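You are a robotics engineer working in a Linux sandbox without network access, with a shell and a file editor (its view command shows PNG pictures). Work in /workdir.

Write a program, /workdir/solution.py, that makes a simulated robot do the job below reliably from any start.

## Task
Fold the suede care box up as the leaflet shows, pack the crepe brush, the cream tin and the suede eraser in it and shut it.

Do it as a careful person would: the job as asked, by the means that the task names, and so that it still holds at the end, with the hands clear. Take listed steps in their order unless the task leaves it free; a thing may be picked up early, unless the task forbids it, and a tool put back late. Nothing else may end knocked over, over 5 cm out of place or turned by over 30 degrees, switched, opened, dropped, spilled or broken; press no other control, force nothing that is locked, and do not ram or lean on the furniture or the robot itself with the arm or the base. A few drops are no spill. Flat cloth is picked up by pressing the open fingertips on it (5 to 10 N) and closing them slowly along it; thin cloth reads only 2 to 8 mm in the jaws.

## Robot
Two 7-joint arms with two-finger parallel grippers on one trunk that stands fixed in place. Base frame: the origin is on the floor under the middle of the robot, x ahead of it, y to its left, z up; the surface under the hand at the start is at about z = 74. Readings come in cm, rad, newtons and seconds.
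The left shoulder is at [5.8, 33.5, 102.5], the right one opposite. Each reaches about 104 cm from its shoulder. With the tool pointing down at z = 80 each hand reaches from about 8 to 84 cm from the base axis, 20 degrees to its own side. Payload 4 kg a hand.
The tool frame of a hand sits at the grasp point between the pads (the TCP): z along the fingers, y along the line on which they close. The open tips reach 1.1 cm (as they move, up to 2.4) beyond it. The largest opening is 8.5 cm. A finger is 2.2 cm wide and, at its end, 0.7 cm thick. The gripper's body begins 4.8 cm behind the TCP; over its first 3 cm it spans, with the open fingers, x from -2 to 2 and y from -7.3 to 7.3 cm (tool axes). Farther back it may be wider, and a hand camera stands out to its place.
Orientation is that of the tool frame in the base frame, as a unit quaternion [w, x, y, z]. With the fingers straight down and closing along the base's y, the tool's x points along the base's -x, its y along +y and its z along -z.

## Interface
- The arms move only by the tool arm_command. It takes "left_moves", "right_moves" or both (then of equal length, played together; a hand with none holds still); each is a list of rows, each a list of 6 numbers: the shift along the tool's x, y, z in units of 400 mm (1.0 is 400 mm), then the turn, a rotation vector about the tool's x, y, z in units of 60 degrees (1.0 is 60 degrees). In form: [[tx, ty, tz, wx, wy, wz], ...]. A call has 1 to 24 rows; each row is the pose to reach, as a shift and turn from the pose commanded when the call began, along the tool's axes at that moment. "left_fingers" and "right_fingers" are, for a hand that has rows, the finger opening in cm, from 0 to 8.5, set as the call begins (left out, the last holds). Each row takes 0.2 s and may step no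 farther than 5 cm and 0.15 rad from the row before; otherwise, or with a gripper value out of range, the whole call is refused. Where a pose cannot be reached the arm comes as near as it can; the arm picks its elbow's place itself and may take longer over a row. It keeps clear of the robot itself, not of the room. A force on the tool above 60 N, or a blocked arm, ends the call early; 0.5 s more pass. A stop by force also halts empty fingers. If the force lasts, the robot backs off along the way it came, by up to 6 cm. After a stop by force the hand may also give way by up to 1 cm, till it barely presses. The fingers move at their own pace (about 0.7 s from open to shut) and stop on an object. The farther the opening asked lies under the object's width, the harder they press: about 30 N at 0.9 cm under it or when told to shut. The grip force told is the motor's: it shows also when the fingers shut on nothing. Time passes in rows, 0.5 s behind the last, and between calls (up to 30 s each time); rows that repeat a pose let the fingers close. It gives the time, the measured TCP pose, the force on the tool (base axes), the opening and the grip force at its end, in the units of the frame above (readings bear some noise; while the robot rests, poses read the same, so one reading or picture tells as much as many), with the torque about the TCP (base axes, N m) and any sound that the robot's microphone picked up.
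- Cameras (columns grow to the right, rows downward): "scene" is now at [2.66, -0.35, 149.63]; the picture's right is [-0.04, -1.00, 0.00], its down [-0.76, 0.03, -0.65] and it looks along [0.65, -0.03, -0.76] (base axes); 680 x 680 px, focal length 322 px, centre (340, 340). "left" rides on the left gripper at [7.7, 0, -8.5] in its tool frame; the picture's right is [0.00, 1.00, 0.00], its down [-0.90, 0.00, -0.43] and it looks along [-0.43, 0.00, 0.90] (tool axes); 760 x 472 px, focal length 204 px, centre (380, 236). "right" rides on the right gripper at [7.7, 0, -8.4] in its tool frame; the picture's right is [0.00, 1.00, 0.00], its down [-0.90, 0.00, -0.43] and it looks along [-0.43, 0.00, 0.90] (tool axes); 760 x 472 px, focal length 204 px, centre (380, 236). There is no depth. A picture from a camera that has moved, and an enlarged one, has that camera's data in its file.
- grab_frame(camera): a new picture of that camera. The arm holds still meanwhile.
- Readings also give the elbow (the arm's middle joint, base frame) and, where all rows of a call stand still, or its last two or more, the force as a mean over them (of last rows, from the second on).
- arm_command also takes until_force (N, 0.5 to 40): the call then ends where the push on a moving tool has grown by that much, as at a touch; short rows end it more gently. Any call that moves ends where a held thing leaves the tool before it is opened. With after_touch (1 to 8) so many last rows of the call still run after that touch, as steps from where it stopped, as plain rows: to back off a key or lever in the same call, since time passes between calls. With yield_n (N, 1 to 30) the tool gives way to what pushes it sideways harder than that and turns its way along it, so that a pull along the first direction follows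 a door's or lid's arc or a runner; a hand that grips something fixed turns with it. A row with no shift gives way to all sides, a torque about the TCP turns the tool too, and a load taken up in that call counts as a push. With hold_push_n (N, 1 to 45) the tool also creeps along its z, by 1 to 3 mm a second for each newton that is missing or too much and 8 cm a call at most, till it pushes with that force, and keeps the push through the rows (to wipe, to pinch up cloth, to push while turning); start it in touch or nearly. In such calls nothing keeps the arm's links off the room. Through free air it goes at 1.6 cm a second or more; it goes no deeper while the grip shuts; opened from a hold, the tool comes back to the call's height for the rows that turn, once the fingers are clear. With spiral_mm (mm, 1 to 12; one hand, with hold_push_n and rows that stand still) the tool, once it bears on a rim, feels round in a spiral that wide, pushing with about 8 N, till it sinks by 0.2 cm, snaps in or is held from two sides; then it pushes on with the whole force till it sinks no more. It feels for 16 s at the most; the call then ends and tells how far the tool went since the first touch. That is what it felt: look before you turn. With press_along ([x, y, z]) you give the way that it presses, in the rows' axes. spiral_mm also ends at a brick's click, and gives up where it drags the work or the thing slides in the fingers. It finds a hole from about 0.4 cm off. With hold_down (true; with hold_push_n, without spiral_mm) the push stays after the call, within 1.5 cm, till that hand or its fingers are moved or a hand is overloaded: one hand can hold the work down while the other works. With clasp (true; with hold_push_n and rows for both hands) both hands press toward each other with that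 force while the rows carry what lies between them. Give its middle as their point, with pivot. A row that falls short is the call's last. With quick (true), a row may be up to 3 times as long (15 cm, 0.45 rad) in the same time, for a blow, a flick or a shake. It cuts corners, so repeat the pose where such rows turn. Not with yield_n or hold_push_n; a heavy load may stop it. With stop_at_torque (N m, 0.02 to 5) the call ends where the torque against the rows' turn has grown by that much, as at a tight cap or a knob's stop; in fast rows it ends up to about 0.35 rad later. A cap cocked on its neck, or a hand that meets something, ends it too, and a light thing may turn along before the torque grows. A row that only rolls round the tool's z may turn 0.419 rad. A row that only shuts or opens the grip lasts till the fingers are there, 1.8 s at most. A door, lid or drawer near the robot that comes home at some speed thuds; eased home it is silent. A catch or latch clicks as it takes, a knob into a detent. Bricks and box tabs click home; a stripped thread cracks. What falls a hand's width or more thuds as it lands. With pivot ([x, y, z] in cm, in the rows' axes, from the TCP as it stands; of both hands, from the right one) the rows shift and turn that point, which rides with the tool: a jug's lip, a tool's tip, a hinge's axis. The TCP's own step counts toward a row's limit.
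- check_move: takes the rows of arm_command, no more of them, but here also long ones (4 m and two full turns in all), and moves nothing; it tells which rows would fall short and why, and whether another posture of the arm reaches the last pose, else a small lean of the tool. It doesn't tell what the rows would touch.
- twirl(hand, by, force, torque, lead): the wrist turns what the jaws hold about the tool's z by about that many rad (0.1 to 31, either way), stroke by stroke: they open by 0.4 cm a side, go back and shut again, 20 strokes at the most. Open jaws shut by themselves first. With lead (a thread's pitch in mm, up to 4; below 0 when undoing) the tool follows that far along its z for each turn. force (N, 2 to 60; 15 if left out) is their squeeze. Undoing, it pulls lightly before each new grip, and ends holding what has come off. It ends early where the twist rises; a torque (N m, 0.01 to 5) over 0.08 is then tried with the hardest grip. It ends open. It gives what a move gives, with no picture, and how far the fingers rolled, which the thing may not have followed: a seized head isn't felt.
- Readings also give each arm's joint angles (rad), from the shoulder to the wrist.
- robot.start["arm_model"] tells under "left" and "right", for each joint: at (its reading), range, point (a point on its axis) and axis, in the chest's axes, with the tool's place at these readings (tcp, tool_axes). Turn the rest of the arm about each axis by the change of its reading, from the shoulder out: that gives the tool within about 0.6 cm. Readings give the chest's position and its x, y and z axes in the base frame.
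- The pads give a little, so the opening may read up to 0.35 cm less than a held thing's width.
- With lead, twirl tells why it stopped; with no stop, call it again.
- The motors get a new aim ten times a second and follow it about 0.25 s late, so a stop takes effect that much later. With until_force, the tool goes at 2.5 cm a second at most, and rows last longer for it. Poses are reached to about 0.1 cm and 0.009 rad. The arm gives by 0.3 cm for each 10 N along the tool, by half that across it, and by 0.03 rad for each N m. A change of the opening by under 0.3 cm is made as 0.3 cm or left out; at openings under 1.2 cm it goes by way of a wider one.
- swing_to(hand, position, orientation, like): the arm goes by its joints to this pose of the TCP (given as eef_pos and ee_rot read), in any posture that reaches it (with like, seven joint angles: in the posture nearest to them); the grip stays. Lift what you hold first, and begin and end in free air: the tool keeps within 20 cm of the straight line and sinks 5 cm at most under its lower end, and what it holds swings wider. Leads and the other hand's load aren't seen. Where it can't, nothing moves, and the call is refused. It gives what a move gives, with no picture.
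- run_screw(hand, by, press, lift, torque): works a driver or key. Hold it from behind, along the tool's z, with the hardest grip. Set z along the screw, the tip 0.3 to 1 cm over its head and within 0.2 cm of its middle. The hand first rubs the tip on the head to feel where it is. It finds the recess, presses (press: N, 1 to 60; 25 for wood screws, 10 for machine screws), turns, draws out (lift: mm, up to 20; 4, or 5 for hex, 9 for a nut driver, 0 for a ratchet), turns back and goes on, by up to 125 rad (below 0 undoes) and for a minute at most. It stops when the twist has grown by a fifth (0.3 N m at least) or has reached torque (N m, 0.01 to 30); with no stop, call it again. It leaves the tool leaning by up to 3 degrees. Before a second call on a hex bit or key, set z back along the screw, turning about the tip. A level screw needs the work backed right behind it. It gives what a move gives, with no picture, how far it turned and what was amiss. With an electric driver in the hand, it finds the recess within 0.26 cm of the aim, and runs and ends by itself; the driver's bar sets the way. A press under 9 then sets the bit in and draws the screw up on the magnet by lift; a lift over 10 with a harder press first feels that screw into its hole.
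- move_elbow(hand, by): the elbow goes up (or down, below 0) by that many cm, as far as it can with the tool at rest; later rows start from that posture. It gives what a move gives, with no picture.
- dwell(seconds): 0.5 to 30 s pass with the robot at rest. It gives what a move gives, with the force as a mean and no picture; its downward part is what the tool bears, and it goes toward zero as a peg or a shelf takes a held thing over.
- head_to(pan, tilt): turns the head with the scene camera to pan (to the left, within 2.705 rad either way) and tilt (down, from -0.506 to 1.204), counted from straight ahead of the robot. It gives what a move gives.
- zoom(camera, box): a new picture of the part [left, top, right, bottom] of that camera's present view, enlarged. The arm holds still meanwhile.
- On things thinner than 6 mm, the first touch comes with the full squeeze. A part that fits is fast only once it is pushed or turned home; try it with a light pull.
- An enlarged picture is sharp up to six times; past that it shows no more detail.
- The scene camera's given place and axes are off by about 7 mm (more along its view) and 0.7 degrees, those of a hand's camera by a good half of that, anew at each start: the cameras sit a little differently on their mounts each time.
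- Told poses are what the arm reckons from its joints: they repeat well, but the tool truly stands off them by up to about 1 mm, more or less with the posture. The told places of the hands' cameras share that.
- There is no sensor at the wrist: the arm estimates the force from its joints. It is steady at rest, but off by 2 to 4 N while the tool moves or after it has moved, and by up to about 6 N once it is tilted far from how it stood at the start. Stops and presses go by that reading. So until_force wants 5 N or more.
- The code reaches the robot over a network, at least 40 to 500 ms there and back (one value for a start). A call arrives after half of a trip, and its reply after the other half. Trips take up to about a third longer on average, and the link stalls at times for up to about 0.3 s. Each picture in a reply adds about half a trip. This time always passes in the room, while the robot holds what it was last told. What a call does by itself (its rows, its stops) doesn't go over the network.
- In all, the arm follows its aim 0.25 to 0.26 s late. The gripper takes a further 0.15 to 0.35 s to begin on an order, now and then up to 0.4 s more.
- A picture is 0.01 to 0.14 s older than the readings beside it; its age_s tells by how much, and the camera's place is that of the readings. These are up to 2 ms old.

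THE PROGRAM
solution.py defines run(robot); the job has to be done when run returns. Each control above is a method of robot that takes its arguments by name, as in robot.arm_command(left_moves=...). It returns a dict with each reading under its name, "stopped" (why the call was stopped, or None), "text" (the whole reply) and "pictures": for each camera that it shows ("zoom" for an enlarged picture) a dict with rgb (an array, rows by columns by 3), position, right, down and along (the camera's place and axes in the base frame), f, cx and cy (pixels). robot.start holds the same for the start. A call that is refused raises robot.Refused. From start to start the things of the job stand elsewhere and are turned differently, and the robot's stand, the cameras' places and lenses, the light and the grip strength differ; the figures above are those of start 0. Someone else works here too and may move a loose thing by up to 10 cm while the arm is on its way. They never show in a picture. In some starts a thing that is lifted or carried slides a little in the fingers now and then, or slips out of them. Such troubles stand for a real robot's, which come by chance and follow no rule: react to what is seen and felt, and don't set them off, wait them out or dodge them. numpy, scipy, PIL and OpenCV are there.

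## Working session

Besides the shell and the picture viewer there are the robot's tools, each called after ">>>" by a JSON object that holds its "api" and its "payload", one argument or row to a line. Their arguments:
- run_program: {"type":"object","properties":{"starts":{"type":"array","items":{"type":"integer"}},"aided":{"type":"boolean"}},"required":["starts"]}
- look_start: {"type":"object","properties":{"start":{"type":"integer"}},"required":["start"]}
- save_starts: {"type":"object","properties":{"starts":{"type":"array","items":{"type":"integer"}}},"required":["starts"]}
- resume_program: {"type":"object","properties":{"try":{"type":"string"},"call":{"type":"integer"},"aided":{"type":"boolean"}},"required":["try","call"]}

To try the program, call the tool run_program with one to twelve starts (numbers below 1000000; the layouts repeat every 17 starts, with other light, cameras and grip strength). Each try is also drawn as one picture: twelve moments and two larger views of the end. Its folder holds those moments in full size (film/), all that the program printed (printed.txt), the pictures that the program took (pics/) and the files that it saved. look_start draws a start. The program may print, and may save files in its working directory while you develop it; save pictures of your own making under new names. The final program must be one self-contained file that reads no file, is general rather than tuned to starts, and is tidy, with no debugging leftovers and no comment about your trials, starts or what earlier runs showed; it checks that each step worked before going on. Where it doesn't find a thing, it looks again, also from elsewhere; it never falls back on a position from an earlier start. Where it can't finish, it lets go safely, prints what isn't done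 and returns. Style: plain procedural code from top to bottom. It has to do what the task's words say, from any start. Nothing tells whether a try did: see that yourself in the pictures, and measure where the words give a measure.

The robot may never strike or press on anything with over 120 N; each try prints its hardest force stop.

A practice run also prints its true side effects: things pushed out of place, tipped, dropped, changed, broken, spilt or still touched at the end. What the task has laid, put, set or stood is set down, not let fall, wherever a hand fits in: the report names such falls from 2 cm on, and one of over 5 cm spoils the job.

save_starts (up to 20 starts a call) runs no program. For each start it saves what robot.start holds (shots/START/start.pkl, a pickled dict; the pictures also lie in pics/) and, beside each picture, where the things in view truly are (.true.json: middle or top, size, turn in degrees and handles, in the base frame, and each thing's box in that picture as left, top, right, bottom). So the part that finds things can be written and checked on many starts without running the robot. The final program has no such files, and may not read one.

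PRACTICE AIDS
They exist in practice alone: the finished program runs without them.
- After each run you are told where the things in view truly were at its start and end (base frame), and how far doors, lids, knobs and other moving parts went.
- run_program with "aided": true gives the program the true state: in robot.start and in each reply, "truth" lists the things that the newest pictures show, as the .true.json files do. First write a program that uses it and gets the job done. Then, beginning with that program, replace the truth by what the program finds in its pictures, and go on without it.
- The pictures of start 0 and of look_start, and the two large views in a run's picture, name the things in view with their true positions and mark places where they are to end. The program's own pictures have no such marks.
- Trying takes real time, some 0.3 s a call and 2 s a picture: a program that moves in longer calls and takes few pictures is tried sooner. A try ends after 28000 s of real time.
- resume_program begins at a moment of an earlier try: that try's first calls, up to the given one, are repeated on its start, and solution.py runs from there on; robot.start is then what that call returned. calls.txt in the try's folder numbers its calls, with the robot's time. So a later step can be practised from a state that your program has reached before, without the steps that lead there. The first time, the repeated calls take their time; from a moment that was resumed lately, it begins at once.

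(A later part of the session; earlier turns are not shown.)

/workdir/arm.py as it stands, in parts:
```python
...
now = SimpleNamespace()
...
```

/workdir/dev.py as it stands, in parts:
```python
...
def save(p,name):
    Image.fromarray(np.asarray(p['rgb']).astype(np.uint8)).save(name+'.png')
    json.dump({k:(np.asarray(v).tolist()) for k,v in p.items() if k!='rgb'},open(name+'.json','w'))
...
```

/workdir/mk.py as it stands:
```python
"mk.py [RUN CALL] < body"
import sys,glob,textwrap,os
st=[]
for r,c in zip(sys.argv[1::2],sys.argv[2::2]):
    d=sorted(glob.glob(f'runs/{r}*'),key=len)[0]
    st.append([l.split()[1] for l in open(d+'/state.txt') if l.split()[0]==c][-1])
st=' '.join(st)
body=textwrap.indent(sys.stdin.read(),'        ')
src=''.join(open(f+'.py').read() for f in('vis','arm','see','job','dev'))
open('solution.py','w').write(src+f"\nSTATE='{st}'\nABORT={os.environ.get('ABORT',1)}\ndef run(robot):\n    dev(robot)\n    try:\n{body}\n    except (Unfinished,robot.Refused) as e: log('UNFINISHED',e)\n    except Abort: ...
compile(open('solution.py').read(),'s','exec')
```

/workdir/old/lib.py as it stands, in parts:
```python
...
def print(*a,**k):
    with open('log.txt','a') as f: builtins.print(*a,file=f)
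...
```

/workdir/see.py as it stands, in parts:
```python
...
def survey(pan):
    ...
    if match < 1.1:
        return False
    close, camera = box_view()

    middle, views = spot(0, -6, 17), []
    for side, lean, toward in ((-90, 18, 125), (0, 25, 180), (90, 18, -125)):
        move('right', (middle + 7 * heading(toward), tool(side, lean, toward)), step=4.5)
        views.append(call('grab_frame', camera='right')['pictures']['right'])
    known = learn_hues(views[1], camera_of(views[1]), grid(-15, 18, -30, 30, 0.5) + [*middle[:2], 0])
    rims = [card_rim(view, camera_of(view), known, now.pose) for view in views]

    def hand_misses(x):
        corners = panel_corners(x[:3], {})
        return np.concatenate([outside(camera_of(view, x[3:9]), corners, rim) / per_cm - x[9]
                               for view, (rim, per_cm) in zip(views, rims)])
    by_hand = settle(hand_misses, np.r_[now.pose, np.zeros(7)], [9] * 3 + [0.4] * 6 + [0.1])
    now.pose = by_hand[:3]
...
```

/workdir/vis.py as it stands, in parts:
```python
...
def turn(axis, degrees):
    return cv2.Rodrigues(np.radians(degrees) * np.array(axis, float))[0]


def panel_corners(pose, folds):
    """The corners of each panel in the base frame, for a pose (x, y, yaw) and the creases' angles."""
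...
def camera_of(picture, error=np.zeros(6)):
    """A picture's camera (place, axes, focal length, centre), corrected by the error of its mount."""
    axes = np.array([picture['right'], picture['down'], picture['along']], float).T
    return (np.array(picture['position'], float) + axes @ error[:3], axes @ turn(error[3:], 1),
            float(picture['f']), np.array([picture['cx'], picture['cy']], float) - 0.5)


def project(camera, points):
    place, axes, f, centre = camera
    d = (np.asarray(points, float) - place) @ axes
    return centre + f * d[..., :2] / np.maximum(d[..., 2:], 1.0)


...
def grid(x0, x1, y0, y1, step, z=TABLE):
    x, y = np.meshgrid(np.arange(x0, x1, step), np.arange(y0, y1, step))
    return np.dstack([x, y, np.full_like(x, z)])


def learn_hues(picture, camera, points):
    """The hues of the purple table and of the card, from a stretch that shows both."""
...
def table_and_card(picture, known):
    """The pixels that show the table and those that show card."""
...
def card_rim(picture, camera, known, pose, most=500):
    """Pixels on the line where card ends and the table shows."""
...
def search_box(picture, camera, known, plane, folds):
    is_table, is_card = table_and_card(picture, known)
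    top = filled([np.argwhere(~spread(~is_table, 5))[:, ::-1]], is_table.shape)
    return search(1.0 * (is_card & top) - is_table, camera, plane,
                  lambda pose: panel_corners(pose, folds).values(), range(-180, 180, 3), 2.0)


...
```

```bash
cd /workdir && cat job.py
```

```text
# ---------------------------------------------------------------- folding

TURNING_ROOM = 49.5  # with its floor's middle this far out, the blank turns clear of the robot's stand
KEPT = 0.57          # the share of a fold that stays when the card springs back
SPLAYED = -18        # how the ears stand once their side has been folded


def choose_place():
    """Picks a stretch of the table's edge where the blank can be turned without sweeping the things away."""
    if not any(survey(pan) for pan in (-0.15, 0.1, -0.4)):
        raise Unfinished('the flat box is not to be seen')
    for hand in OTHER:
        park(hand)
    picture, camera = table_view()
    now.lane = np.interp(now.edge, [38, 43], [-24, -14])
    for name, size in THINGS.items():
        pose = thing_in(name, picture, camera, (now.edge + 25, 3), 42)
        if pose is not None and pose[0] - size[0] / 2 < now.edge + 38:
            sweep = np.sqrt(max(22 ** 2 - (pose[0] - now.edge - 10) ** 2, 15 ** 2))
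            now.lane = np.clip(pose[1] - sweep - size[0] / 2, -26, now.lane)
    log('lane', now.lane)  # DEV
    return True


def steady(hand, u, v, push=20.0):
    """Holds the box down at this point, and makes sure that it lies where it is thought to."""
    for _ in range(3):
        arrived = hold(hand, u, v, push)
        if look() and arrived:
            return
        let_up(hand)
    raise Unfinished('the box does not keep still')


def hands_off(holder):
    stand_by(OTHER[holder], 12)
    let_up(holder)
    stand_by(holder)


def drag(inset):
    """Slides the flat blank under the right fingertips till its floor's middle is this far from the table's edge."""
    for _ in range(5):
        way = np.array([now.edge + inset, now.lane, TABLE]) - spot(0, 0, 0)
        if abs(way[0]) < 0.8 and abs(way[1]) < 1.5:
            return
        if hold('right', 0, -3, 10):
            move('right', shifted('right', way * (1 + 1.1 / np.linalg.norm(way))), step=1)
            now.pose = now.pose + way
        let_up('right')
        stand_by('right')
        look()
    raise Unfinished('the blank does not slide')


def slide(inset, yaw, aside=0.0):
    """Takes the box by its left side and slides it till its floor's middle is this far from the table's edge."""
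    def grasp():
        R = tool(now.pose[2] + 90, 0.6 * (90 - now.folds['left side']), now.pose[2] + 180)
        return tip_at(spot(-8.7, -2, 1.8), leaning(R, 12, now.pose[2] - 90))
    goal = np.array([now.edge + inset, now.lane + aside, yaw])
    for _ in range(6):
        if (np.abs(now.pose - goal) < [0.8, 1.5, 3]).all():
            return
        if hop('right', grasp(), fingers=3.5) and look():
            grip('right', 0)
            way, poses = [], np.linspace(now.pose, goal, 13)[1:]
            poses[:-1, 0] = np.maximum(poses[:-1, 0], TURNING_ROOM)
            for now.pose in poses:
                way.append(grasp())
            move('right', *way, step=1.2)
            grip('right', 3.5)
        stand_by('right')
        look()
    raise Unfinished('the box does not slide')


def lift_panel(hand, name, reach, along, most, beyond=()):
    """Gets under a panel where it overhangs the table, folds it up and lets the crease set.

    The fingers' narrow face does it, working from the first place along the crease to the second.
    """
    _, crease, way, _ = PANELS[name]
    outward = now.pose[2] + bearing(way)
    if heading(outward)[0] < -0.75:
        upright, part = tool(outward + 180, 15, outward - 90), (1.1, 0, TIP)
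    else:
        upright, part = tool(outward, -5 if 'side' in name else 7, 180), (-1.1, 0, TIP)

    def pose(angle, extra=0.0):
        lean, lap = np.interp(angle, [40, 140], [30, 15]), np.interp(angle, [10, 60], [2.6, 1.6])
        a, b = np.radians([angle, max(angle, 90 - lean)])
        out = (reach + extra) * np.cos(a) + HALF * np.sin(a) - lap * np.cos(b)
        up = reach * np.sin(a) + HALF * (1 - np.cos(a)) - lap * np.sin(b)
        u, v = crease + out * np.array(way) + np.interp(angle, [30, 90], along) * np.abs(way[::-1])
        return tip_at(spot(u, v, up), leaning(upright, lean, outward), part)
    arc = [*map(pose, np.linspace(-5, most, 18)), *beyond]
    if hop(hand, at_height(pose(-4, 3), 0.5)) and move(hand, pose(-4, 3), step=0.8) and move(hand, *arc, step=0.9):
        note('folded', OTHER)  # DEV
        call('dwell', seconds=20)
        move(hand, *arc[:6:-1], step=1.5)
    hands_off(OTHER[hand])


def fold_up(hand, name, reach, along, most=151):
    lift_panel(hand, name, reach, along, most)
    look({name: KEPT * most}, {name: 0})
    return measure(name)


def fold_side(hand, along, held_at, most):
    """Folds a side over till it springs back to square; one that leans out would hold its ears too high."""
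    for more in (0, 1, 5):
        steady(OTHER[hand], *held_at)
        angle = fold_up(hand, hand + ' side', 5.12, along, most + more)
        if not 60 < angle < 86:
            break
    look({name: SPLAYED for name, (side, *_) in PANELS.items() if 'ear' in name and now.folds.get(side, 0) > 60})
    return angle > 83


def first_side():
    look()
    drag(13.77 * np.cos(np.radians(now.pose[2])) + 2 * np.sin(np.radians(now.pose[2])) - 3.8)
    return fold_side('left', (2, 4), (1, -2), 161)


def second_side():
    slide(np.interp(now.edge, [38, 48], [10.2, 8.2]), -120)
    return fold_side('right', (-7, -4), (-1, -3), 158)


def turn_ear(hand, which, most, least):
    """Pushes the front or the back ear on this hand's side in past square. True if it then rests beyond least.

    The push begins low down, so that the ear bends and its side does not lean over with it.
    """
    name, s, end = f'{hand} {which} ear', 1 if hand == 'right' else -1, 1 if which == 'front' else -1
    slide(max(54.5 - now.edge, 8.4), -120 if hand == 'right' else -72)
    steady(OTHER[hand], -2.5 * s, 0, 15)
    outward = now.pose[2] + 90 - 90 * s
    R = tool(outward, 25, outward)
    finger = np.array([(x, y * w, z) for x in (-1.1, 1.1) for y in (-1, 1) for w, z in ((0.5, 0), (1.4, -1.8))]) @ R.T

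    def pose(angle):
        sin, cos = np.sin(np.radians(angle)), np.cos(np.radians(angle))
        reach, height = np.interp(angle, [35, 95], [4.9, 4.3]), np.interp(angle, [35, 95], [1.2, 3.4])
        point = spot(s * (9.0 - reach * sin), end * (7.32 + reach * cos), height)
        normal = spot(s * cos, end * sin, 0) - spot(0, 0, 0)
        return tip_at(point + normal * (HALF - (finger @ normal).min()), R)
    behind = min(now.folds[name], SPLAYED) - 35
    if hop(hand, pose(behind)):
        move(hand, *map(pose, np.linspace(behind, most, 19)), step=1.5)
        note('ear', OTHER)  # DEV
        call('dwell', seconds=10)
        move(hand, *map(pose, np.linspace(most, 60, 5)), step=1.5)
    hands_off(OTHER[hand])
    sides = {side: now.folds[side] for side in ('left side', 'right side')}
    look({**sides, name: KEPT * most}, {**sides, name: SPLAYED})
    return measure(name) > least


SPRUNG = [{'front': front, 'top': top, 'inner': inner}
          for front, top, inner in ((52, 42, 12), (52, 42, 62), (45, 5, 0), (0, 0, 0))]
ROLLED = {'front': 90, 'top': 82, 'inner': 98, 'left side': 89, 'right side': 89,
          'left front ear': 90, 'right front ear': 90}


def square_sides():
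    """Holds the box with its front over the table's edge and pushes both sides upright, which lowers their ears."""
    slide(9, 30)
    steady('right', 3, -3.5, 24)
    R = tool(now.pose[2], 25, now.pose[2] + 90)
    for s in (1, -1):
        clear, pushed = (tip_at(spot(s * u, 3.5, 3.6), R, (-1.1 * s, 0, TIP)) for u in (11.6, 8.35))
        if hop('left', clear, 11):
            move('left', *[pushed] * 8, clear, step=0.6)
    note('squared')  # DEV


def raise_front():
    """Folds the front wall up and its inner wall flat over the ears."""
    square_sides()
    R = tool(now.pose[2] + 90, 20, now.pose[2] + 90)
    over = (5.6, 8.8), (4.2, 7.5), (3.6, 6), (3.6, 5.3)
    lift_panel('left', 'front', 10.6, (-4.5, -2), 90, [tip_at(spot(-2, v, z), R, (-1.1, 0, TIP)) for v, z in over])
    look(*SPRUNG)
    return now.folds['front'] > 28


def roll_front():
    """One finger rolls the inner wall over and down while the other stands the front wall up.

    A pinch then brings the tabs over their slots, and a press on the wall's top clicks them home.
    """
    def pose(v, z, lean, opening):
        pad_tip = 0, opening / 2, TIP - 1.3 * (opening / 8.5) ** 2.5
        return tip_at(spot(-1, v, z), tool(now.pose[2], lean, now.pose[2] + 90), pad_tip)
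    square_sides()
    holding = now.aim['right']
    if not hop('left', pose(20, 3.5, 30, 4.4), 12, fingers=4.4):
        return False
    for v, z, lean, opening in (
            (14, 5.5, 40, 4.4), (7, 7.6, 45, 6.5), (5.5, 7.5, 45, 5.8), (4.4, 7, 45, 5),
            (3.9, 6, 30, 4.4), (3.6, 4.8, 18, 4.4), (3.5, 3.5, 12, 4.4), (3.4, 1.4, 0, 4.4),
            (4.5, 0.8, 0, 3.4), (5.5, 1, 0, 2.5), (6.4, 1.3, 0, 1.8), (6.9, 1.6, 0, 1.4)):
        if not move('left', pose(v, z, lean, opening), fingers=opening, step=0.5):
            move_both({'left': [pose(v, z, lean, opening)], 'right': [holding]}, step=0.3)
        note('roll', 'left')  # DEV
    flat = 0
    for _ in range(6):
        thickness = grip('left', 0)
        note('pinched', 'left')  # DEV
        wall = in_box_axes(measured('left')[0])[1]
        grip('left', thickness + 1.2)
        flat += thickness < 1.2
        if flat == 2:
            break
    note('open')  # DEV
    for again, push in enumerate((20, 30, 42)):
        if flat and not (again and now.clicks):
            press('left', tip_at(spot(0, wall - 0.4, 5.4), tool(now.pose[2])), push)
            note('seat', 'left')  # DEV
            let_up('left')
    hands_off('right')
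    look(ROLLED, *SPRUNG)
    return now.clicks and now.folds['front'] > 80


def fold_flap():
    """The flap is left springy: its push on the front wall is what keeps the lid shut."""
    slide(27.5, -90)
    steady('right', 3.5, -18)
    return fold_up('left', 'flap', 4.26, (-3, -3), 121) > 58


def fold_wing(hand):
    """Folds a wing over till it rests a little past square; one that leans out would land on the box's side."""
    slide(20.5, -90)
    for most in (160, 163, 166):
        steady(OTHER[hand], 2 if hand == 'left' else -2, -18.6)
        angle = fold_up(hand, hand + ' wing', 4.35, (-23.2, -21), most)
        if not 60 < angle < 93:
            break
    return angle > 89


def on_lid(back, lid, lap=2.4, u=0.0):
    """The pose with the right fingers outside the lid, this far from its free end, for these angles of the creases."""
    lean = np.interp(back + lid, [90, 140], [35, 0])
    a, b, c = np.radians([back, back + lid, max(back + lid, 90 - lean)])
    v = -7.67 - 5.08 * np.cos(a) - 14.4 * np.cos(b) - HALF * np.sin(b) + lap * np.cos(c)
    z = HALF + 5.08 * np.sin(a) + 14.4 * np.sin(b) - HALF * np.cos(b) - lap * np.sin(c)
    return tip_at(spot(u, v, z), tool(now.pose[2] - 90, lean, now.pose[2] - 90), (-1.1, 0, TIP))


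def backed_off(pose):
    return pose[0] + 4 * heading(now.pose[2] - 90), pose[1]


def raise_back():
    """Lifts the lid by the corner that overhangs the table till the back wall stands."""
    slide(13.5, -25, 3)
    steady('left', 0, 0, 15)
    if hop('right', backed_off(on_lid(-2, 0, u=-6))):
        move('right', *[on_lid(angle, 0, u=np.interp(angle, [10, 35], [-6, 0])) for angle in np.linspace(-2, 97, 14)],
             step=1.5)
        note('back', 'right')  # DEV
        call('dwell', seconds=30)
        move('right', *[on_lid(angle, 0) for angle in (80, 60, 40)], backed_off(on_lid(38, 0)), step=2)
    park('right')
    let_up('left')
    stand_by('left')
    look(*AJAR)
    return now.folds['back'] > 30


# ---------------------------------------------------------------- packing

# Where each thing goes, across and along the box, and how the hand is turned there.
SLOTS = {'crepe brush': (-0.5, -4.1, 0), 'cream tin': (3.2, 2.2, 28), 'suede eraser': (-3.7, 1.3, 0)}
LEFT_SHOULDER = np.array([5.8, 33.5, 102.5])
WRIST_REACH = 69.0


def grasp_at(point, side):
    """The left hand, leant along a thing that lies at this point."""
    return tip_at(point + [0, 0, 1.5], tool(side, 28, side + 180), (0, 0, 1.5))


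def grasp_for(name, pose, z=0.0):
    """The left hand across the width of a thing that lies so, this far over the table."""
    length, width, _ = THINGS[name]
    point = np.r_[pose[:2], TABLE + z]
    away = bearing(point - LEFT_SHOULDER)
    return grasp_at(point, away if length == width else away + (pose[2] - away + 105) % 180 - 105)


def gap(corners, point):
    """How far a point lies outside the outline of these corners, seen from above."""
    return -cv2.pointPolygonTest(cv2.convexHull(corners[:, :2].astype(np.float32)), point[:2].tolist(), True)


def room(name, pose, neighbours):
    """What is to spare for a grasp: of the arm's reach, or between a finger and the box's walls or a neighbour."""
    place, R = grasp_for(name, pose)
    fingers = np.r_[pose[:2], TABLE] + np.outer([-1, 1], R[:, 1]) * (THINGS[name][1] / 2 + 1.8)
    return min(WRIST_REACH - np.linalg.norm(place - 31 * R[:, 2] - LEFT_SHOULDER),
               *(abs(gap(panel_corners(now.pose, {})['floor'], finger)) - 1.5 for finger in fingers),
               *(gap(corners, finger) - 1.2 for corners in neighbours for finger in fingers))


def way_out(name, pose, neighbours):
    """A short slide over bare table that takes a thing to where there is room to grasp it."""
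    length, width, _ = THINGS[name]
    park('left')
    picture, camera = table_view()
    own = filled([project(camera, thing_corners(name, pose))], picture['rgb'].shape[:2])
    plane = grid(-40, 40, -40, 40, 0.25) + [*pose[:2], 0]
    bare = from_above(table_and_card(picture, now.hues)[0] | spread(own, 6), camera, plane) > 0.5
    clearance = 0.25 * cv2.distanceTransform(spread(bare, 2).astype(np.uint8), cv2.DIST_L2, 5) - width / 2
    spine = np.outer(np.linspace(-0.5, 0.5, 5), (length - width) * heading(pose[2]))

    def cost(way):
        path = np.linspace(spine, spine + way, round(np.linalg.norm(way)) + 1)
        x, y, _ = np.moveaxis(((path + 40) / 0.25).astype(int), -1, 0)
        tight = np.maximum(3.5 - clearance[y, x].min(1), 0)
        return (0.3 + tight ** 2).sum() + 20 * tight[-1] + 10 * max(3 - room(name, pose + way, neighbours), 0)
    DBG.append(clearance)  # DEV
    return min((far * heading(angle) for far in range(4, 29, 2) for angle in range(0, 360, 5)), key=cost)


def nudge(name, pose, way, z=0.0):
    """Slides a thing under the left fingertips."""
    top = np.r_[pose[:2], TABLE + z + THINGS[name][2]] - 0.6 * way / np.linalg.norm(way)
    toward = bearing(LEFT_SHOULDER - top)
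    lean = np.interp(np.linalg.norm((LEFT_SHOULDER - top)[:2]), [70, 90], [10, 42])
    if press('left', tip_at(top, tool(toward + 180, lean, toward), (-1.1, 0, TIP)), 7):
        move('left', shifted('left', way), step=1)
    note(f'nudged {way.round()}', 'left')  # DEV
    let_up('left')


def has_moved(name, pose, leeway):
    """Whether the left hand's camera shows the thing away from this pose."""
    near = by_left_hand(name, pose, 16)
    if near is None:
        return False
    turned = abs((near[2] - pose[2] + 90) % 180 - 90) > 14 * leeway and THINGS[name][0] != THINGS[name][1]
    return turned or np.linalg.norm(near[:2] - pose[:2]) > leeway


def pick_up(name, pose, neighbours, leeway):
    """Grips a thing across its width; one that is out of reach or hemmed in is first slid to a better place."""
    width = THINGS[name][1]
    inside = gap(panel_corners(now.pose, {})['floor'], pose) < 0
    if room(name, pose, [] if inside else neighbours) < 0:
        way = 3 * heading(bearing(now.pose - pose)) if inside else way_out(name, pose, neighbours)
        nudge(name, pose, way, 2 * HALF * inside)
        return False

    place, R = grasp_for(name, pose, 2 * HALF * inside)
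    if not hop('left', at_height((place, R), 7.5), fingers=8.5) or has_moved(name, pose, leeway):
        return False
    grip('left', min(width + (1.6 if inside else 2.8), 8.5))
    move('left', (place, R), step=1, until_force=12)
    if measured('left')[0][2] > place[2] + 0.6 or has_moved(name, pose, leeway):
        return False
    held = grip('left', 0)
    note('held', 'left')  # DEV
    if not 1.2 < held < width + 0.8:
        grip('left', min(held + 1.5, 8.5))
        return False
    return True


def lower(place, R):
    """Lowers the held thing till it touches. False if that is well above its place."""
    move('left', (place - [0, 0, 0.25], R), step=0.5, until_force=10)
    note('down', 'left')  # DEV
    return measured('left')[0][2] < place[2] + 1.5


def carry(*poses):
    """Takes the held thing through these poses, gripping it anew if it slides. False if it is lost."""
    for pose in poses:
        if not move('left', pose, step=2) and not (grip('left', 0) > 1.2 and move('left', pose, step=1)):
            break
    return now.reading['left_opening'] > 1.2


def set_down(name):
    """Carries the held thing low over the table and the wall into its slot, or back if it won't go in there."""
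    u, v, twist = SLOTS[name]
    (start, R0), (place, R) = now.aim['left'], grasp_at(spot(u, v, 2 * HALF), now.pose[2] + twist)
    before_box = place + (start - place) * min(20 / np.linalg.norm(start - place), 1)
    low, high = np.array([[0, 0, 3.8], [0, 0, 6.4]])
    if not carry((start + low, R0), (before_box + low, R0), (before_box + high, R0), (place + high, R)):
        return False
    in_slot = lower(place, R)
    if not in_slot and carry((place + high, R), (start + high, R0)):
        lower(start, R0)
    held = now.reading['left_opening']
    grip('left', held + 0.9)
    return in_slot and held > 1.2


def lies_inside(name, pose):
    u, v, _ = in_box_axes(thing_corners(name, pose)).T
    return np.abs(u).max() < 7.8 and -7.0 < v.min() and v.max() < 6.2


def pack(name):
    for leeway in (1.4, 1.8, 2.2, 2.6):
        pose, neighbours = find_thing(name)
        if (name in now.packed or leeway > 2.5) and lies_inside(name, pose):
            now.packed.add(name)
            return True
        now.packed.discard(name)
        if pick_up(name, pose, neighbours, leeway) and set_down(name):
            now.packed.add(name)
    return False


# ---------------------------------------------------------------- shutting

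AJAR = [{'back': 43, 'lid': 0}, {'back': 45, 'lid': 45}, {'back': 0, 'lid': 0}, {'back': 0, 'lid': 30}]


def before_front(v, z):
    R = leaning(tool(now.pose[2] + 90, 25, now.pose[2] + 90), 15, now.pose[2] + 180)
    return tip_at(spot(0, v, z), R, (-1.1, 0, TIP))


def tuck_flap():
    """Pushes the flap in past square and lowers the lid till the flap is behind the front wall. False if it catches."""
    move('left', *[before_front(v, z) for v, z in ((10.8, 3), (10.8, 8.9), (10.8, 8.9), (5.7, 8.4))], step=0.7)
    note('pushed', OTHER)  # DEV
    move_both({'left': [before_front(6, 7), before_front(6.5, 6.5)],
               'right': [on_lid(90, 74, 6.4), on_lid(90, 80, 6.4)]}, step=0.3)
    note('tucked', OTHER)  # DEV
    return measured('right')[0][2] < on_lid(90, 80, 6.4)[0][2] + 0.5


def press_lid_home():
    """With the flap tucked in and the box backed by the left hand, pushes the lid down and lets its creases set."""
    move('left', before_front(9.5, 7), before_front(9.5, 2.5), before_front(8.0, 2.5), step=1)
    move('right', on_lid(90, 85, 6), on_lid(90, 92, 6), step=0.3, until_force=12)
    note('down', OTHER)  # DEV
    if measured('right')[0][2] < TABLE + 5.9 + TIP:
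        move('left', before_front(9.5, 3), before_front(9.5, 8), before_front(4.5, 7.5), step=1.5)
        move('left', before_front(4.5, 5), step=0.4)
        call('dwell', seconds=30)
        note('pressed', OTHER)  # DEV


def shut_lid():
    """The right hand brings the lid down; the left backs the box, then tucks the flap in."""
    back, lid = now.folds['back'] - 5, now.folds['lid']
    ready = hop('left', before_front(9.5, 2.5)) and hop('right', backed_off(on_lid(back, lid)), 24)
    if not (look() and ready):
        return False
    move('left', before_front(8.0, 2.5), step=0.5)
    closing = np.linspace(max(lid, 5), 67, 9)
    move('right', *[on_lid(angle, closing[0]) for angle in np.linspace(back - 4, 90, 7)], step=1.5)
    way_down = [on_lid(90, angle, np.interp(angle, [5, 67], [2.4, 6.4])) for angle in closing]
    if move('right', *way_down, step=1, until_force=18) and tuck_flap():
        press_lid_home()
    let_up('right')
    let_up('left')
    for hand in OTHER:
        park(hand)
    look({'back': 88, 'lid': 93}, {'back': 80, 'lid': 70}, {'back': 60, 'lid': 52}, *AJAR)
    return now.share > 0.8 and now.folds['back'] > 80 and now.folds['back'] + now.folds['lid'] > 176


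STEPS = [
    ('find the box', choose_place),
    ('fold the first side up', first_side),
    ('fold the second side up', second_side),
    *[(f'turn the {hand} {which} ear in', turn_ear, hand, which, most, 65)
      for hand in ('right', 'left') for which, most in (('back', 140), ('front', 148))],
    ('fold the front wall up', raise_front),
    ('roll the inner wall over and seat its tabs', roll_front),
    *[(f'set the {hand} back ear square', turn_ear, hand, 'back', 154, 82) for hand in ('left', 'right')],
    ('fold the lid flap up', fold_flap),
    ('fold the left wing up', fold_wing, 'left'),
    ('fold the right wing up', fold_wing, 'right'),
    ('fold the back wall up', raise_back),
    *[('pack the ' + name, pack, name) for name in THINGS],
    ('get all three things to lie inside', lambda: all(map(pack, THINGS))),
    ('shut the lid', shut_lid),
]
```

```bash
cd /workdir && python3 - <<'E'
s=open('see.py').read()
s=s.replace("""    known = learn_hues(views[1]""","""    for k, view in enumerate([*views, close, now.wide]): save(view, 'sv%03d_%d' % (now.n, k))  # DEV
    known = learn_hues(views[1]""")
open('see.py','w').write(s)
E
ABORT=0 python3 mk.py <<< "log(survey(-0.15))"; cat end.py
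```

```text
def let_go():
    """Sets down whatever is held and takes both hands clear."""
    for hand in OTHER:
        now.aim[hand] = measured(hand)
        opening = now.reading[hand + '_opening']
        if now.reading[hand + '_finger_force'] > 5 and opening > 0.1:
            move(hand, shifted(hand, [0, 0, -8]), step=0.5, until_force=8)
            grip(hand, opening + 1.5)
        park(hand)


def run(robot):
    now.robot, now.reading, now.clicks, now.packed = robot, dict(robot.start), 0, set()
    now.aim = {hand: measured(hand) for hand in OTHER}
    for done, (_, step, *arguments) in enumerate(STEPS):
        try:
            if not any(step(*arguments) for _ in range(4)):
                raise Unfinished('a step failed its check four times')
        except (Unfinished, robot.Refused) as trouble:
            print(f'Stopped, as {trouble}. Not done:', '; '.join(what for what, *_ in STEPS[done:]))
            let_go()
            return
    print('The box is folded, packed and shut.')
```

>>> {"api": "run_program", "payload": {
  "starts": [65,67]
}}

```text
start 65: the program ran to its end; ended at 36 s after 13 calls; force stops 0; side effects: none; picture: runs/067_start65/film.png
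truly, at the start (base frame, cm): suede care box middle [65.0, -18.1, 74.1], turned 148.0 degrees; crepe brush middle [71.6, 14.4, 75.3], turned -38.0 degrees; suede care box inside top [64.9, -18.3, 74.3], turned 148.0 degrees; cream tin middle [81.4, 21.9, 75.1], turned 7.0 degrees; suede eraser middle [53.3, 25.4, 74.9], turned 104.0 degrees; suede care box right back ear middle [50.1, -20.9, 74.1], turned to 0.0 degrees (shut 90.0, open 0.0); suede care box right lid wing middle [45.7, -30.0, 74.1], turned to 0.0 degrees (shut 90.0, open 0.0); suede care box right side middle [55.4, -12.2, 74.1], turned to -0.0 degrees (shut 90.0, open 0.0); suede care box back wall middle [59.6, -26.8, 74.1], turned to -0.0 degrees (shut 90.0, open 0.0); suede care box lid middle [54.5, -35.1, 74.1], turned to 0.0 degrees (shut 90.0, open 0.0); suede care box right front ear middle [60.9, -3.5, 74.1], turned to -0.0 degrees (shut 90.0, open 0.0); suede care box lid flap middle [49.6, -42.9, 74.1], turned to 0.0 degrees (shut 90.0, open 0.0)
truly, at the end (base frame, cm): suede care box middle [65.0, -18.1, 74.1], turned 148.0 degrees; crepe brush middle [71.6, 14.4, 75.3], turned -38.0 degrees; suede care box inside top [64.9, -18.3, 74.3], turned 148.0 degrees; cream tin middle [81.4, 21.9, 75.1], turned 7.0 degrees; suede eraser middle [53.3, 25.4, 74.9], turned 104.0 degrees; suede care box back wall middle [59.6, -26.8, 74.1], turned to -0.0 degrees (shut 90.0, open 0.0); suede care box lid middle [54.5, -35.1, 74.1], turned to 0.0 degrees (shut 90.0, open 0.0); suede care box right back ear middle [50.1, -20.9, 74.1], turned to 0.0 degrees (shut 90.0, open 0.0); suede care box left back ear middle [69.1, -32.7, 74.1], turned to 0.0 degrees (shut 90.0, open 0.0); suede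 care box right lid wing middle [45.7, -30.0, 74.1], turned to 0.0 degrees (shut 90.0, open 0.0); suede care box left lid wing middle [62.9, -40.7, 74.1], turned to 0.0 degrees (shut 90.0, open 0.0); suede care box lid flap middle [49.6, -42.9, 74.1], turned to 0.0 degrees (shut 90.0, open 0.0); suede care box right side middle [55.4, -12.2, 74.1], turned to -0.0 degrees (shut 90.0, open 0.0); suede care box left side middle [74.5, -24.0, 74.1], turned to -0.0 degrees (shut 90.0, open 0.0); suede care box front wall middle [70.4, -9.4, 74.1], turned to -0.0 degrees (shut 90.0, open 0.0); suede care box right front ear middle [60.9, -3.5, 74.1], turned to -0.0 degrees (shut 90.0, open 0.0)
truly, parts that move: suede care box right back ear turns from 90 (shut) to 0 (open) degrees: 0 at the start, 0 to 0 on the way, 0 at the end; suede care box right lid wing turns from 90 (shut) to 0 (open) degrees: 0 at the start, 0 to 0 on the way, 0 at the end; suede care box right side turns from 90 (shut) to 0 (open) degrees: -0 at the start, -0 to -0 on the way, -0 at the end; suede care box back wall turns from 90 (shut) to 0 (open) degrees: -0 at the start, -0 to -0 on the way, -0 at the end; suede care box lid turns from 90 (shut) to 0 (open) degrees: 0 at the start, 0 to 0 on the way, 0 at the end; suede care box right front ear turns from 90 (shut) to 0 (open) degrees: -0 at the start, -0 to -0 on the way, -0 at the end; suede care box lid flap turns from 90 (shut) to 0 (open) degrees: 0 at the start, 0 to 0 on the way, 0 at the end; suede care box left lid wing turns from 90 (shut) to 0 (open) degrees: 0 at the start, 0 to 0 on the way, 0 at the end

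start 67: the program ran to its end; ended at 37 s after 13 calls; force stops 0; side effects: none; picture: runs/067_start67/film.png
truly, at the start (base frame, cm): suede care box middle [65.9, -22.9, 74.1], turned -159.0 degrees; crepe brush middle [72.9, 4.4, 75.3], turned 167.0 degrees; suede care box inside top [65.9, -23.0, 74.3], turned -159.0 degrees; cream tin middle [66.6, 17.1, 75.1], turned 52.0 degrees; suede eraser middle [57.5, 9.9, 74.9], turned 78.0 degrees; suede care box right front ear middle [51.7, -17.4, 74.1], turned to -0.0 degrees (shut 90.0, open 0.0); suede care box right side middle [55.4, -26.9, 74.1], turned to -0.0 degrees (shut 90.0, open 0.0); suede care box front wall middle [62.2, -13.3, 74.1], turned to -0.0 degrees (shut 90.0, open 0.0); suede care box wall top middle [61.1, -10.6, 74.1], turned to -0.0 degrees (shut 90.0, open 0.0); suede care box inner wall middle [60.1, -8.0, 74.1], turned to -0.0 degrees (shut 90.0, open 0.0); suede care box right back ear middle [59.1, -36.4, 74.1], turned to 0.0 degrees (shut 90.0, open 0.0); suede care box back wall middle [69.6, -32.4, 74.1], turned to -0.0 degrees (shut 90.0, open 0.0); suede care box left front ear middle [72.6, -9.2, 74.1], turned to -0.0 degrees (shut 90.0, open 0.0); suede care box left side middle [76.3, -18.8, 74.1], turned to -0.0 degrees (shut 90.0, open 0.0); suede care box right lid wing middle [63.7, -45.4, 74.1], turned to 0.0 degrees (shut 90.0, open 0.0); suede care box left back ear middle [80.0, -28.3, 74.1], turned to 0.0 degrees (shut 90.0, open 0.0)
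truly, at the end (base frame, cm): suede care box middle [65.9, -22.9, 74.1], turned -159.0 degrees; crepe brush middle [72.9, 4.4, 75.3], turned 167.0 degrees; suede care box inside top [65.9, -23.0, 74.3], turned -159.0 degrees; cream tin middle [66.6, 17.1, 75.1], turned 52.0 degrees; suede eraser middle [57.5, 9.9, 74.9], turned 78.0 degrees; suede care box right back ear middle [59.1, -36.4, 74.1], turned to 0.0 degrees (shut 90.0, open 0.0); suede care box back wall middle [69.6, -32.4, 74.1], turned to -0.0 degrees (shut 90.0, open 0.0); suede care box right side middle [55.4, -26.9, 74.1], turned to -0.0 degrees (shut 90.0, open 0.0); suede care box right lid wing middle [63.7, -45.4, 74.1], turned to 0.0 degrees (shut 90.0, open 0.0); suede care box lid middle [73.1, -41.4, 74.1], turned to 0.0 degrees (shut 90.0, open 0.0); suede care box right front ear middle [51.7, -17.4, 74.1], turned to -0.0 degrees (shut 90.0, open 0.0); suede care box left back ear middle [80.0, -28.3, 74.1], turned to 0.0 degrees (shut 90.0, open 0.0); suede care box front wall middle [62.2, -13.3, 74.1], turned to -0.0 degrees (shut 90.0, open 0.0); suede care box left side middle [76.3, -18.8, 74.1], turned to -0.0 degrees (shut 90.0, open 0.0); suede care box left lid wing middle [82.7, -38.0, 74.1], turned to 0.0 degrees (shut 90.0, open 0.0); suede care box lid flap middle [76.4, -50.0, 74.1], turned to 0.0 degrees (shut 90.0, open 0.0)
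truly, parts that move: suede care box right front ear turns from 90 (shut) to 0 (open) degrees: -0 at the start, -0 to -0 on the way, -0 at the end; suede care box right side turns from 90 (shut) to 0 (open) degrees: -0 at the start, -0 to -0 on the way, -0 at the end; suede care box front wall turns from 90 (shut) to 0 (open) degrees: -0 at the start, -0 to -0 on the way, -0 at the end; suede care box wall top turns from 90 (shut) to 0 (open) degrees: -0 at the start, -0 to -0 on the way, -0 at the end; suede care box inner wall turns from 90 (shut) to 0 (open) degrees: -0 at the start, -0 to -0 on the way, -0 at the end; suede care box right back ear turns from 90 (shut) to 0 (open) degrees: 0 at the start, 0 to 0 on the way, 0 at the end; suede care box back wall turns from 90 (shut) to 0 (open) degrees: -0 at the start, -0 to -0 on the way, -0 at the end; suede care box left front ear turns from 90 (shut) to 0 (open) degrees: -0 at the start, -0 to -0 on the way, -0 at the end
```

```bash
cd /workdir && cat runs/067_start65/log.txt runs/067_start67/log.txt; ls runs/067_start65; python3 - <<'E'
from PIL import Image
import glob
W=Image.new('RGB',(1900,760))
for r,s in enumerate((65,67)):
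    x=0
    for f in sorted(glob.glob(f'runs/067_start{s}/sv*.png')):
        im=Image.open(f); h=380 if im.width==im.height else 236
        im=im.resize((380,h)); W.paste(im,(x,r*380)); x+=380
W.save('v/a.png')
E
```

```text
[13] survey 1.74 0.00 1.00 E42.7 [ 65. -18. -30.]: 
False
[13] survey 1.75 0.56 0.97 E44.7 [ 62.89 -23.31  23.85]: 
False
calls.txt
film
film.png
log.txt
pics
printed.txt
solution.py
state.txt
sv013_0.json
sv013_0.png
sv013_1.json
sv013_1.png
sv013_2.json
sv013_2.png
sv013_3.json
sv013_3.png
sv013_4.json
sv013_4.png
```

View /workdir/v/a.png

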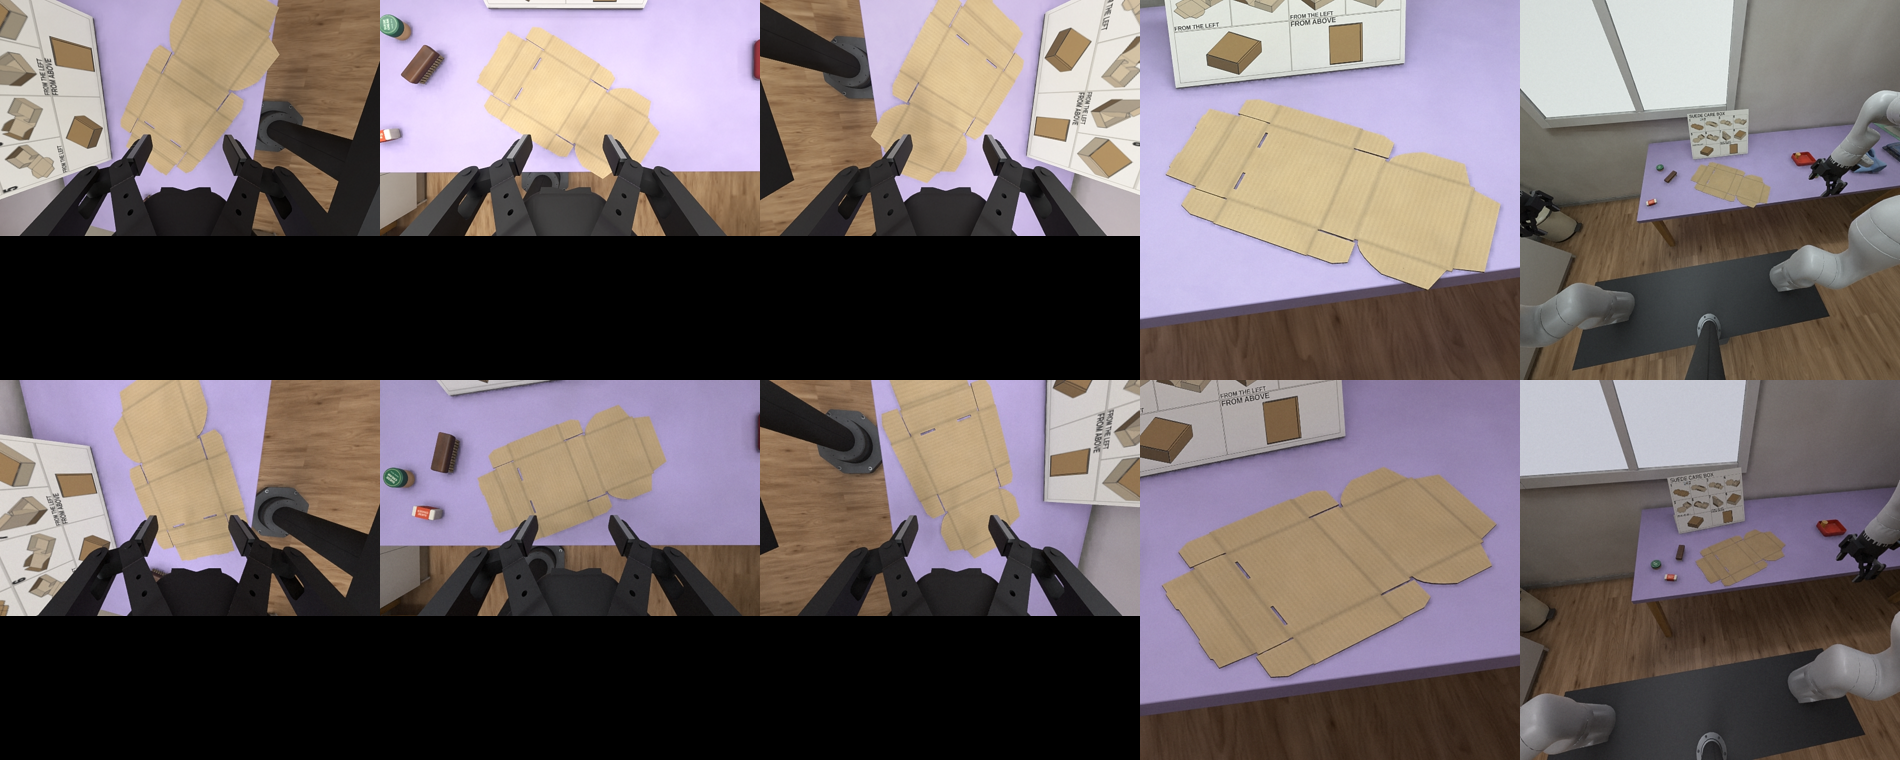

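```bash
cd /workdir && cat > t12.py <<'E'
import sys,glob,json
from PIL import Image
exec(open('vis.py').read())
np.set_printoptions(suppress=True,precision=2,linewidth=200)
def load(f):
    p=json.load(open(f[:-4]+'.json')); p['rgb']=np.array(Image.open(f).convert('RGB')); return p
def agreement(misses): return (np.abs(misses) < 0.3).sum() / max((misses < 6).sum(), 150)
rows=[]
for d in sys.argv[1:]:
    P=[load(f) for f in sorted(glob.glob(d+'/sv013*.png'))]
    views,close,wide=P[:3],P[3],P[4]
    H=learn_hues(wide,camera_of(wide),grid(50,82,-55,15,0.5))
    m,pose=search_box(wide,camera_of(wide),H,grid(15,115,-75,45,1.0),{})
    print(d,m,pose,H)
    middle=np.array([pose[0],pose[1],0])+turn((0,0,1),pose[2])@[0,-6,0]
    known=learn_hues(views[1],camera_of(views[1]),grid(-15,18,-30,30,0.5)+middle)
    row=[]
    for v in views:
        print('  own',learn_hues(v,camera_of(v),grid(-15,18,-30,30,0.5)+middle),'max',np.percentile(v['rgb'].reshape(-1,3),90,axis=0))
        t,c=table_and_card(v,known); im=v['rgb'].copy()//2; im[t]=(60,60,160); im[c]=(160,120,40)
        rim,pc=card_rim(v,camera_of(v),known,pose)
        for pts in panel_corners(pose,{}).values(): cv2.polylines(im,[cv2.convexHull((project(camera_of(v),pts)*8).astype(np.int32))],True,(0,255,255),1,cv2.LINE_AA,3)
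        for x,y in rim.astype(int): cv2.circle(im,(x,y),1,(255,0,0),-1)
        row.append(cv2.resize(im,(600,372),interpolation=cv2.INTER_AREA))
    rows.append(np.hstack(row))
Image.fromarray(np.vstack(rows)).save('v/a.png')
E
python3 t12.py runs/067_start65 runs/067_start67
```

```text
runs/067_start65 1.7370528 [ 65. -18. -30.] (array([0.05, 0.22], dtype=float32), array([ 0.11, -0.28], dtype=float32))
  own (array([0.08, 0.21], dtype=float32), array([ 0.14, -0.26], dtype=float32)) max [209. 205. 209.]
  own (array([0.07, 0.14], dtype=float32), array([ 0.12, -0.56])) max [242. 221. 255.]
  own (array([0.08, 0.17], dtype=float32), array([ 0.13, -0.53])) max [233. 230. 231.]
runs/067_start67 1.7517637 [ 63. -23.  21.] (array([0.11, 0.27], dtype=float32), array([ 0.17, -0.25], dtype=float32))
  own (array([0.08, 0.24], dtype=float32), array([ 0.14, -0.24], dtype=float32)) max [210. 196. 217.]
  own (array([0.09, 0.25], dtype=float32), array([ 0.14, -0.24], dtype=float32)) max [179. 159. 203.]
  own (array([0.09, 0.25], dtype=float32), array([ 0.14, -0.24], dtype=float32)) max [197. 174. 201.]
```

View /workdir/v/a.png

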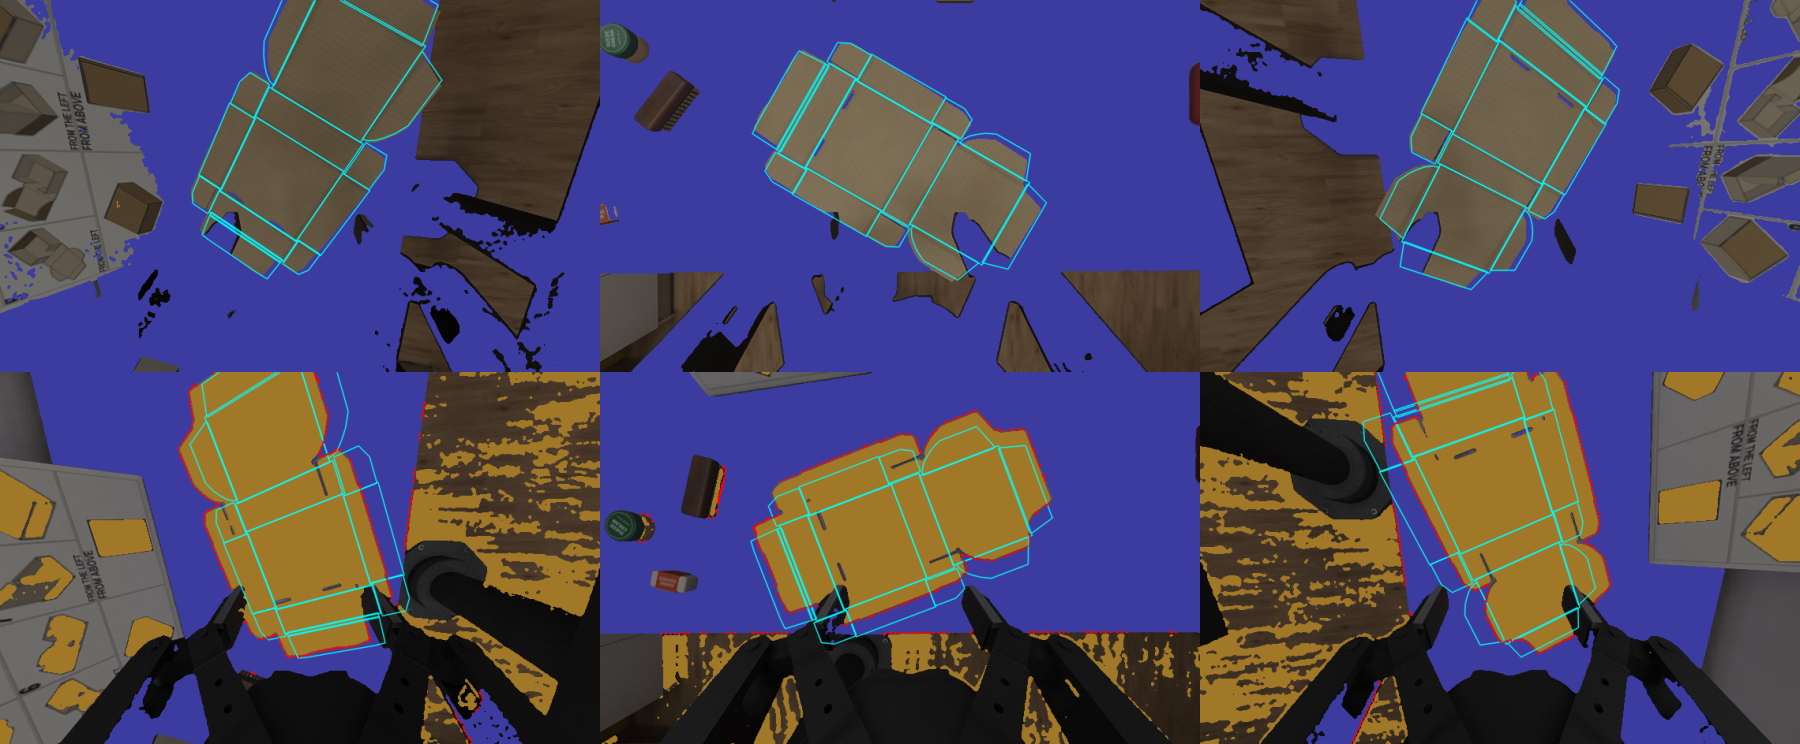

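>>> {"api": "save_starts", "payload": {
  "starts": [2000,2001,2002,2003,2004,2005,2006,2007,2008,2009,2010,2011,2012,2013,2014,2015,2016,2017,2018,2019]
}}

```text
shots/2000: start.pkl, pics/000_scene.true.json, pics/000_right.true.json, pics/000_left.true.json
shots/2001: start.pkl, pics/000_scene.true.json, pics/000_right.true.json, pics/000_left.true.json
shots/2002: start.pkl, pics/000_scene.true.json, pics/000_right.true.json, pics/000_left.true.json
shots/2003: start.pkl, pics/000_scene.true.json, pics/000_right.true.json, pics/000_left.true.json
shots/2004: start.pkl, pics/000_scene.true.json, pics/000_right.true.json, pics/000_left.true.json
shots/2005: start.pkl, pics/000_scene.true.json, pics/000_right.true.json, pics/000_left.true.json
shots/2006: start.pkl, pics/000_scene.true.json, pics/000_right.true.json, pics/000_left.true.json
shots/2007: start.pkl, pics/000_scene.true.json, pics/000_right.true.json, pics/000_left.true.json
shots/2008: start.pkl, pics/000_scene.true.json, pics/000_right.true.json, pics/000_left.true.json
shots/2009: start.pkl, pics/000_scene.true.json, pics/000_right.true.json, pics/000_left.true.json
shots/2010: start.pkl, pics/000_scene.true.json, pics/000_right.true.json, pics/000_left.true.json
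shots/2011: start.pkl, pics/000_scene.true.json, pics/000_right.true.json, pics/000_left.true.json
shots/2012: start.pkl, pics/000_scene.true.json, pics/000_right.true.json, pics/000_left.true.json
shots/2013: start.pkl, pics/000_scene.true.json, pics/000_right.true.json, pics/000_left.true.json
shots/2014: start.pkl, pics/000_scene.true.json, pics/000_right.true.json, pics/000_left.true.json
shots/2015: start.pkl, pics/000_scene.true.json, pics/000_right.true.json, pics/000_left.true.json
shots/2016: start.pkl, pics/000_scene.true.json, pics/000_right.true.json, pics/000_left.true.json
shots/2017: start.pkl, pics/000_scene.true.json, pics/000_right.true.json, pics/000_left.true.json
shots/2018: start.pkl, pics/000_scene.true.json, pics/000_right.true.json, pics/000_left.true.json
shots/2019: start.pkl, pics/000_scene.true.json, pics/000_right.true.json, pics/000_left.true.json
```

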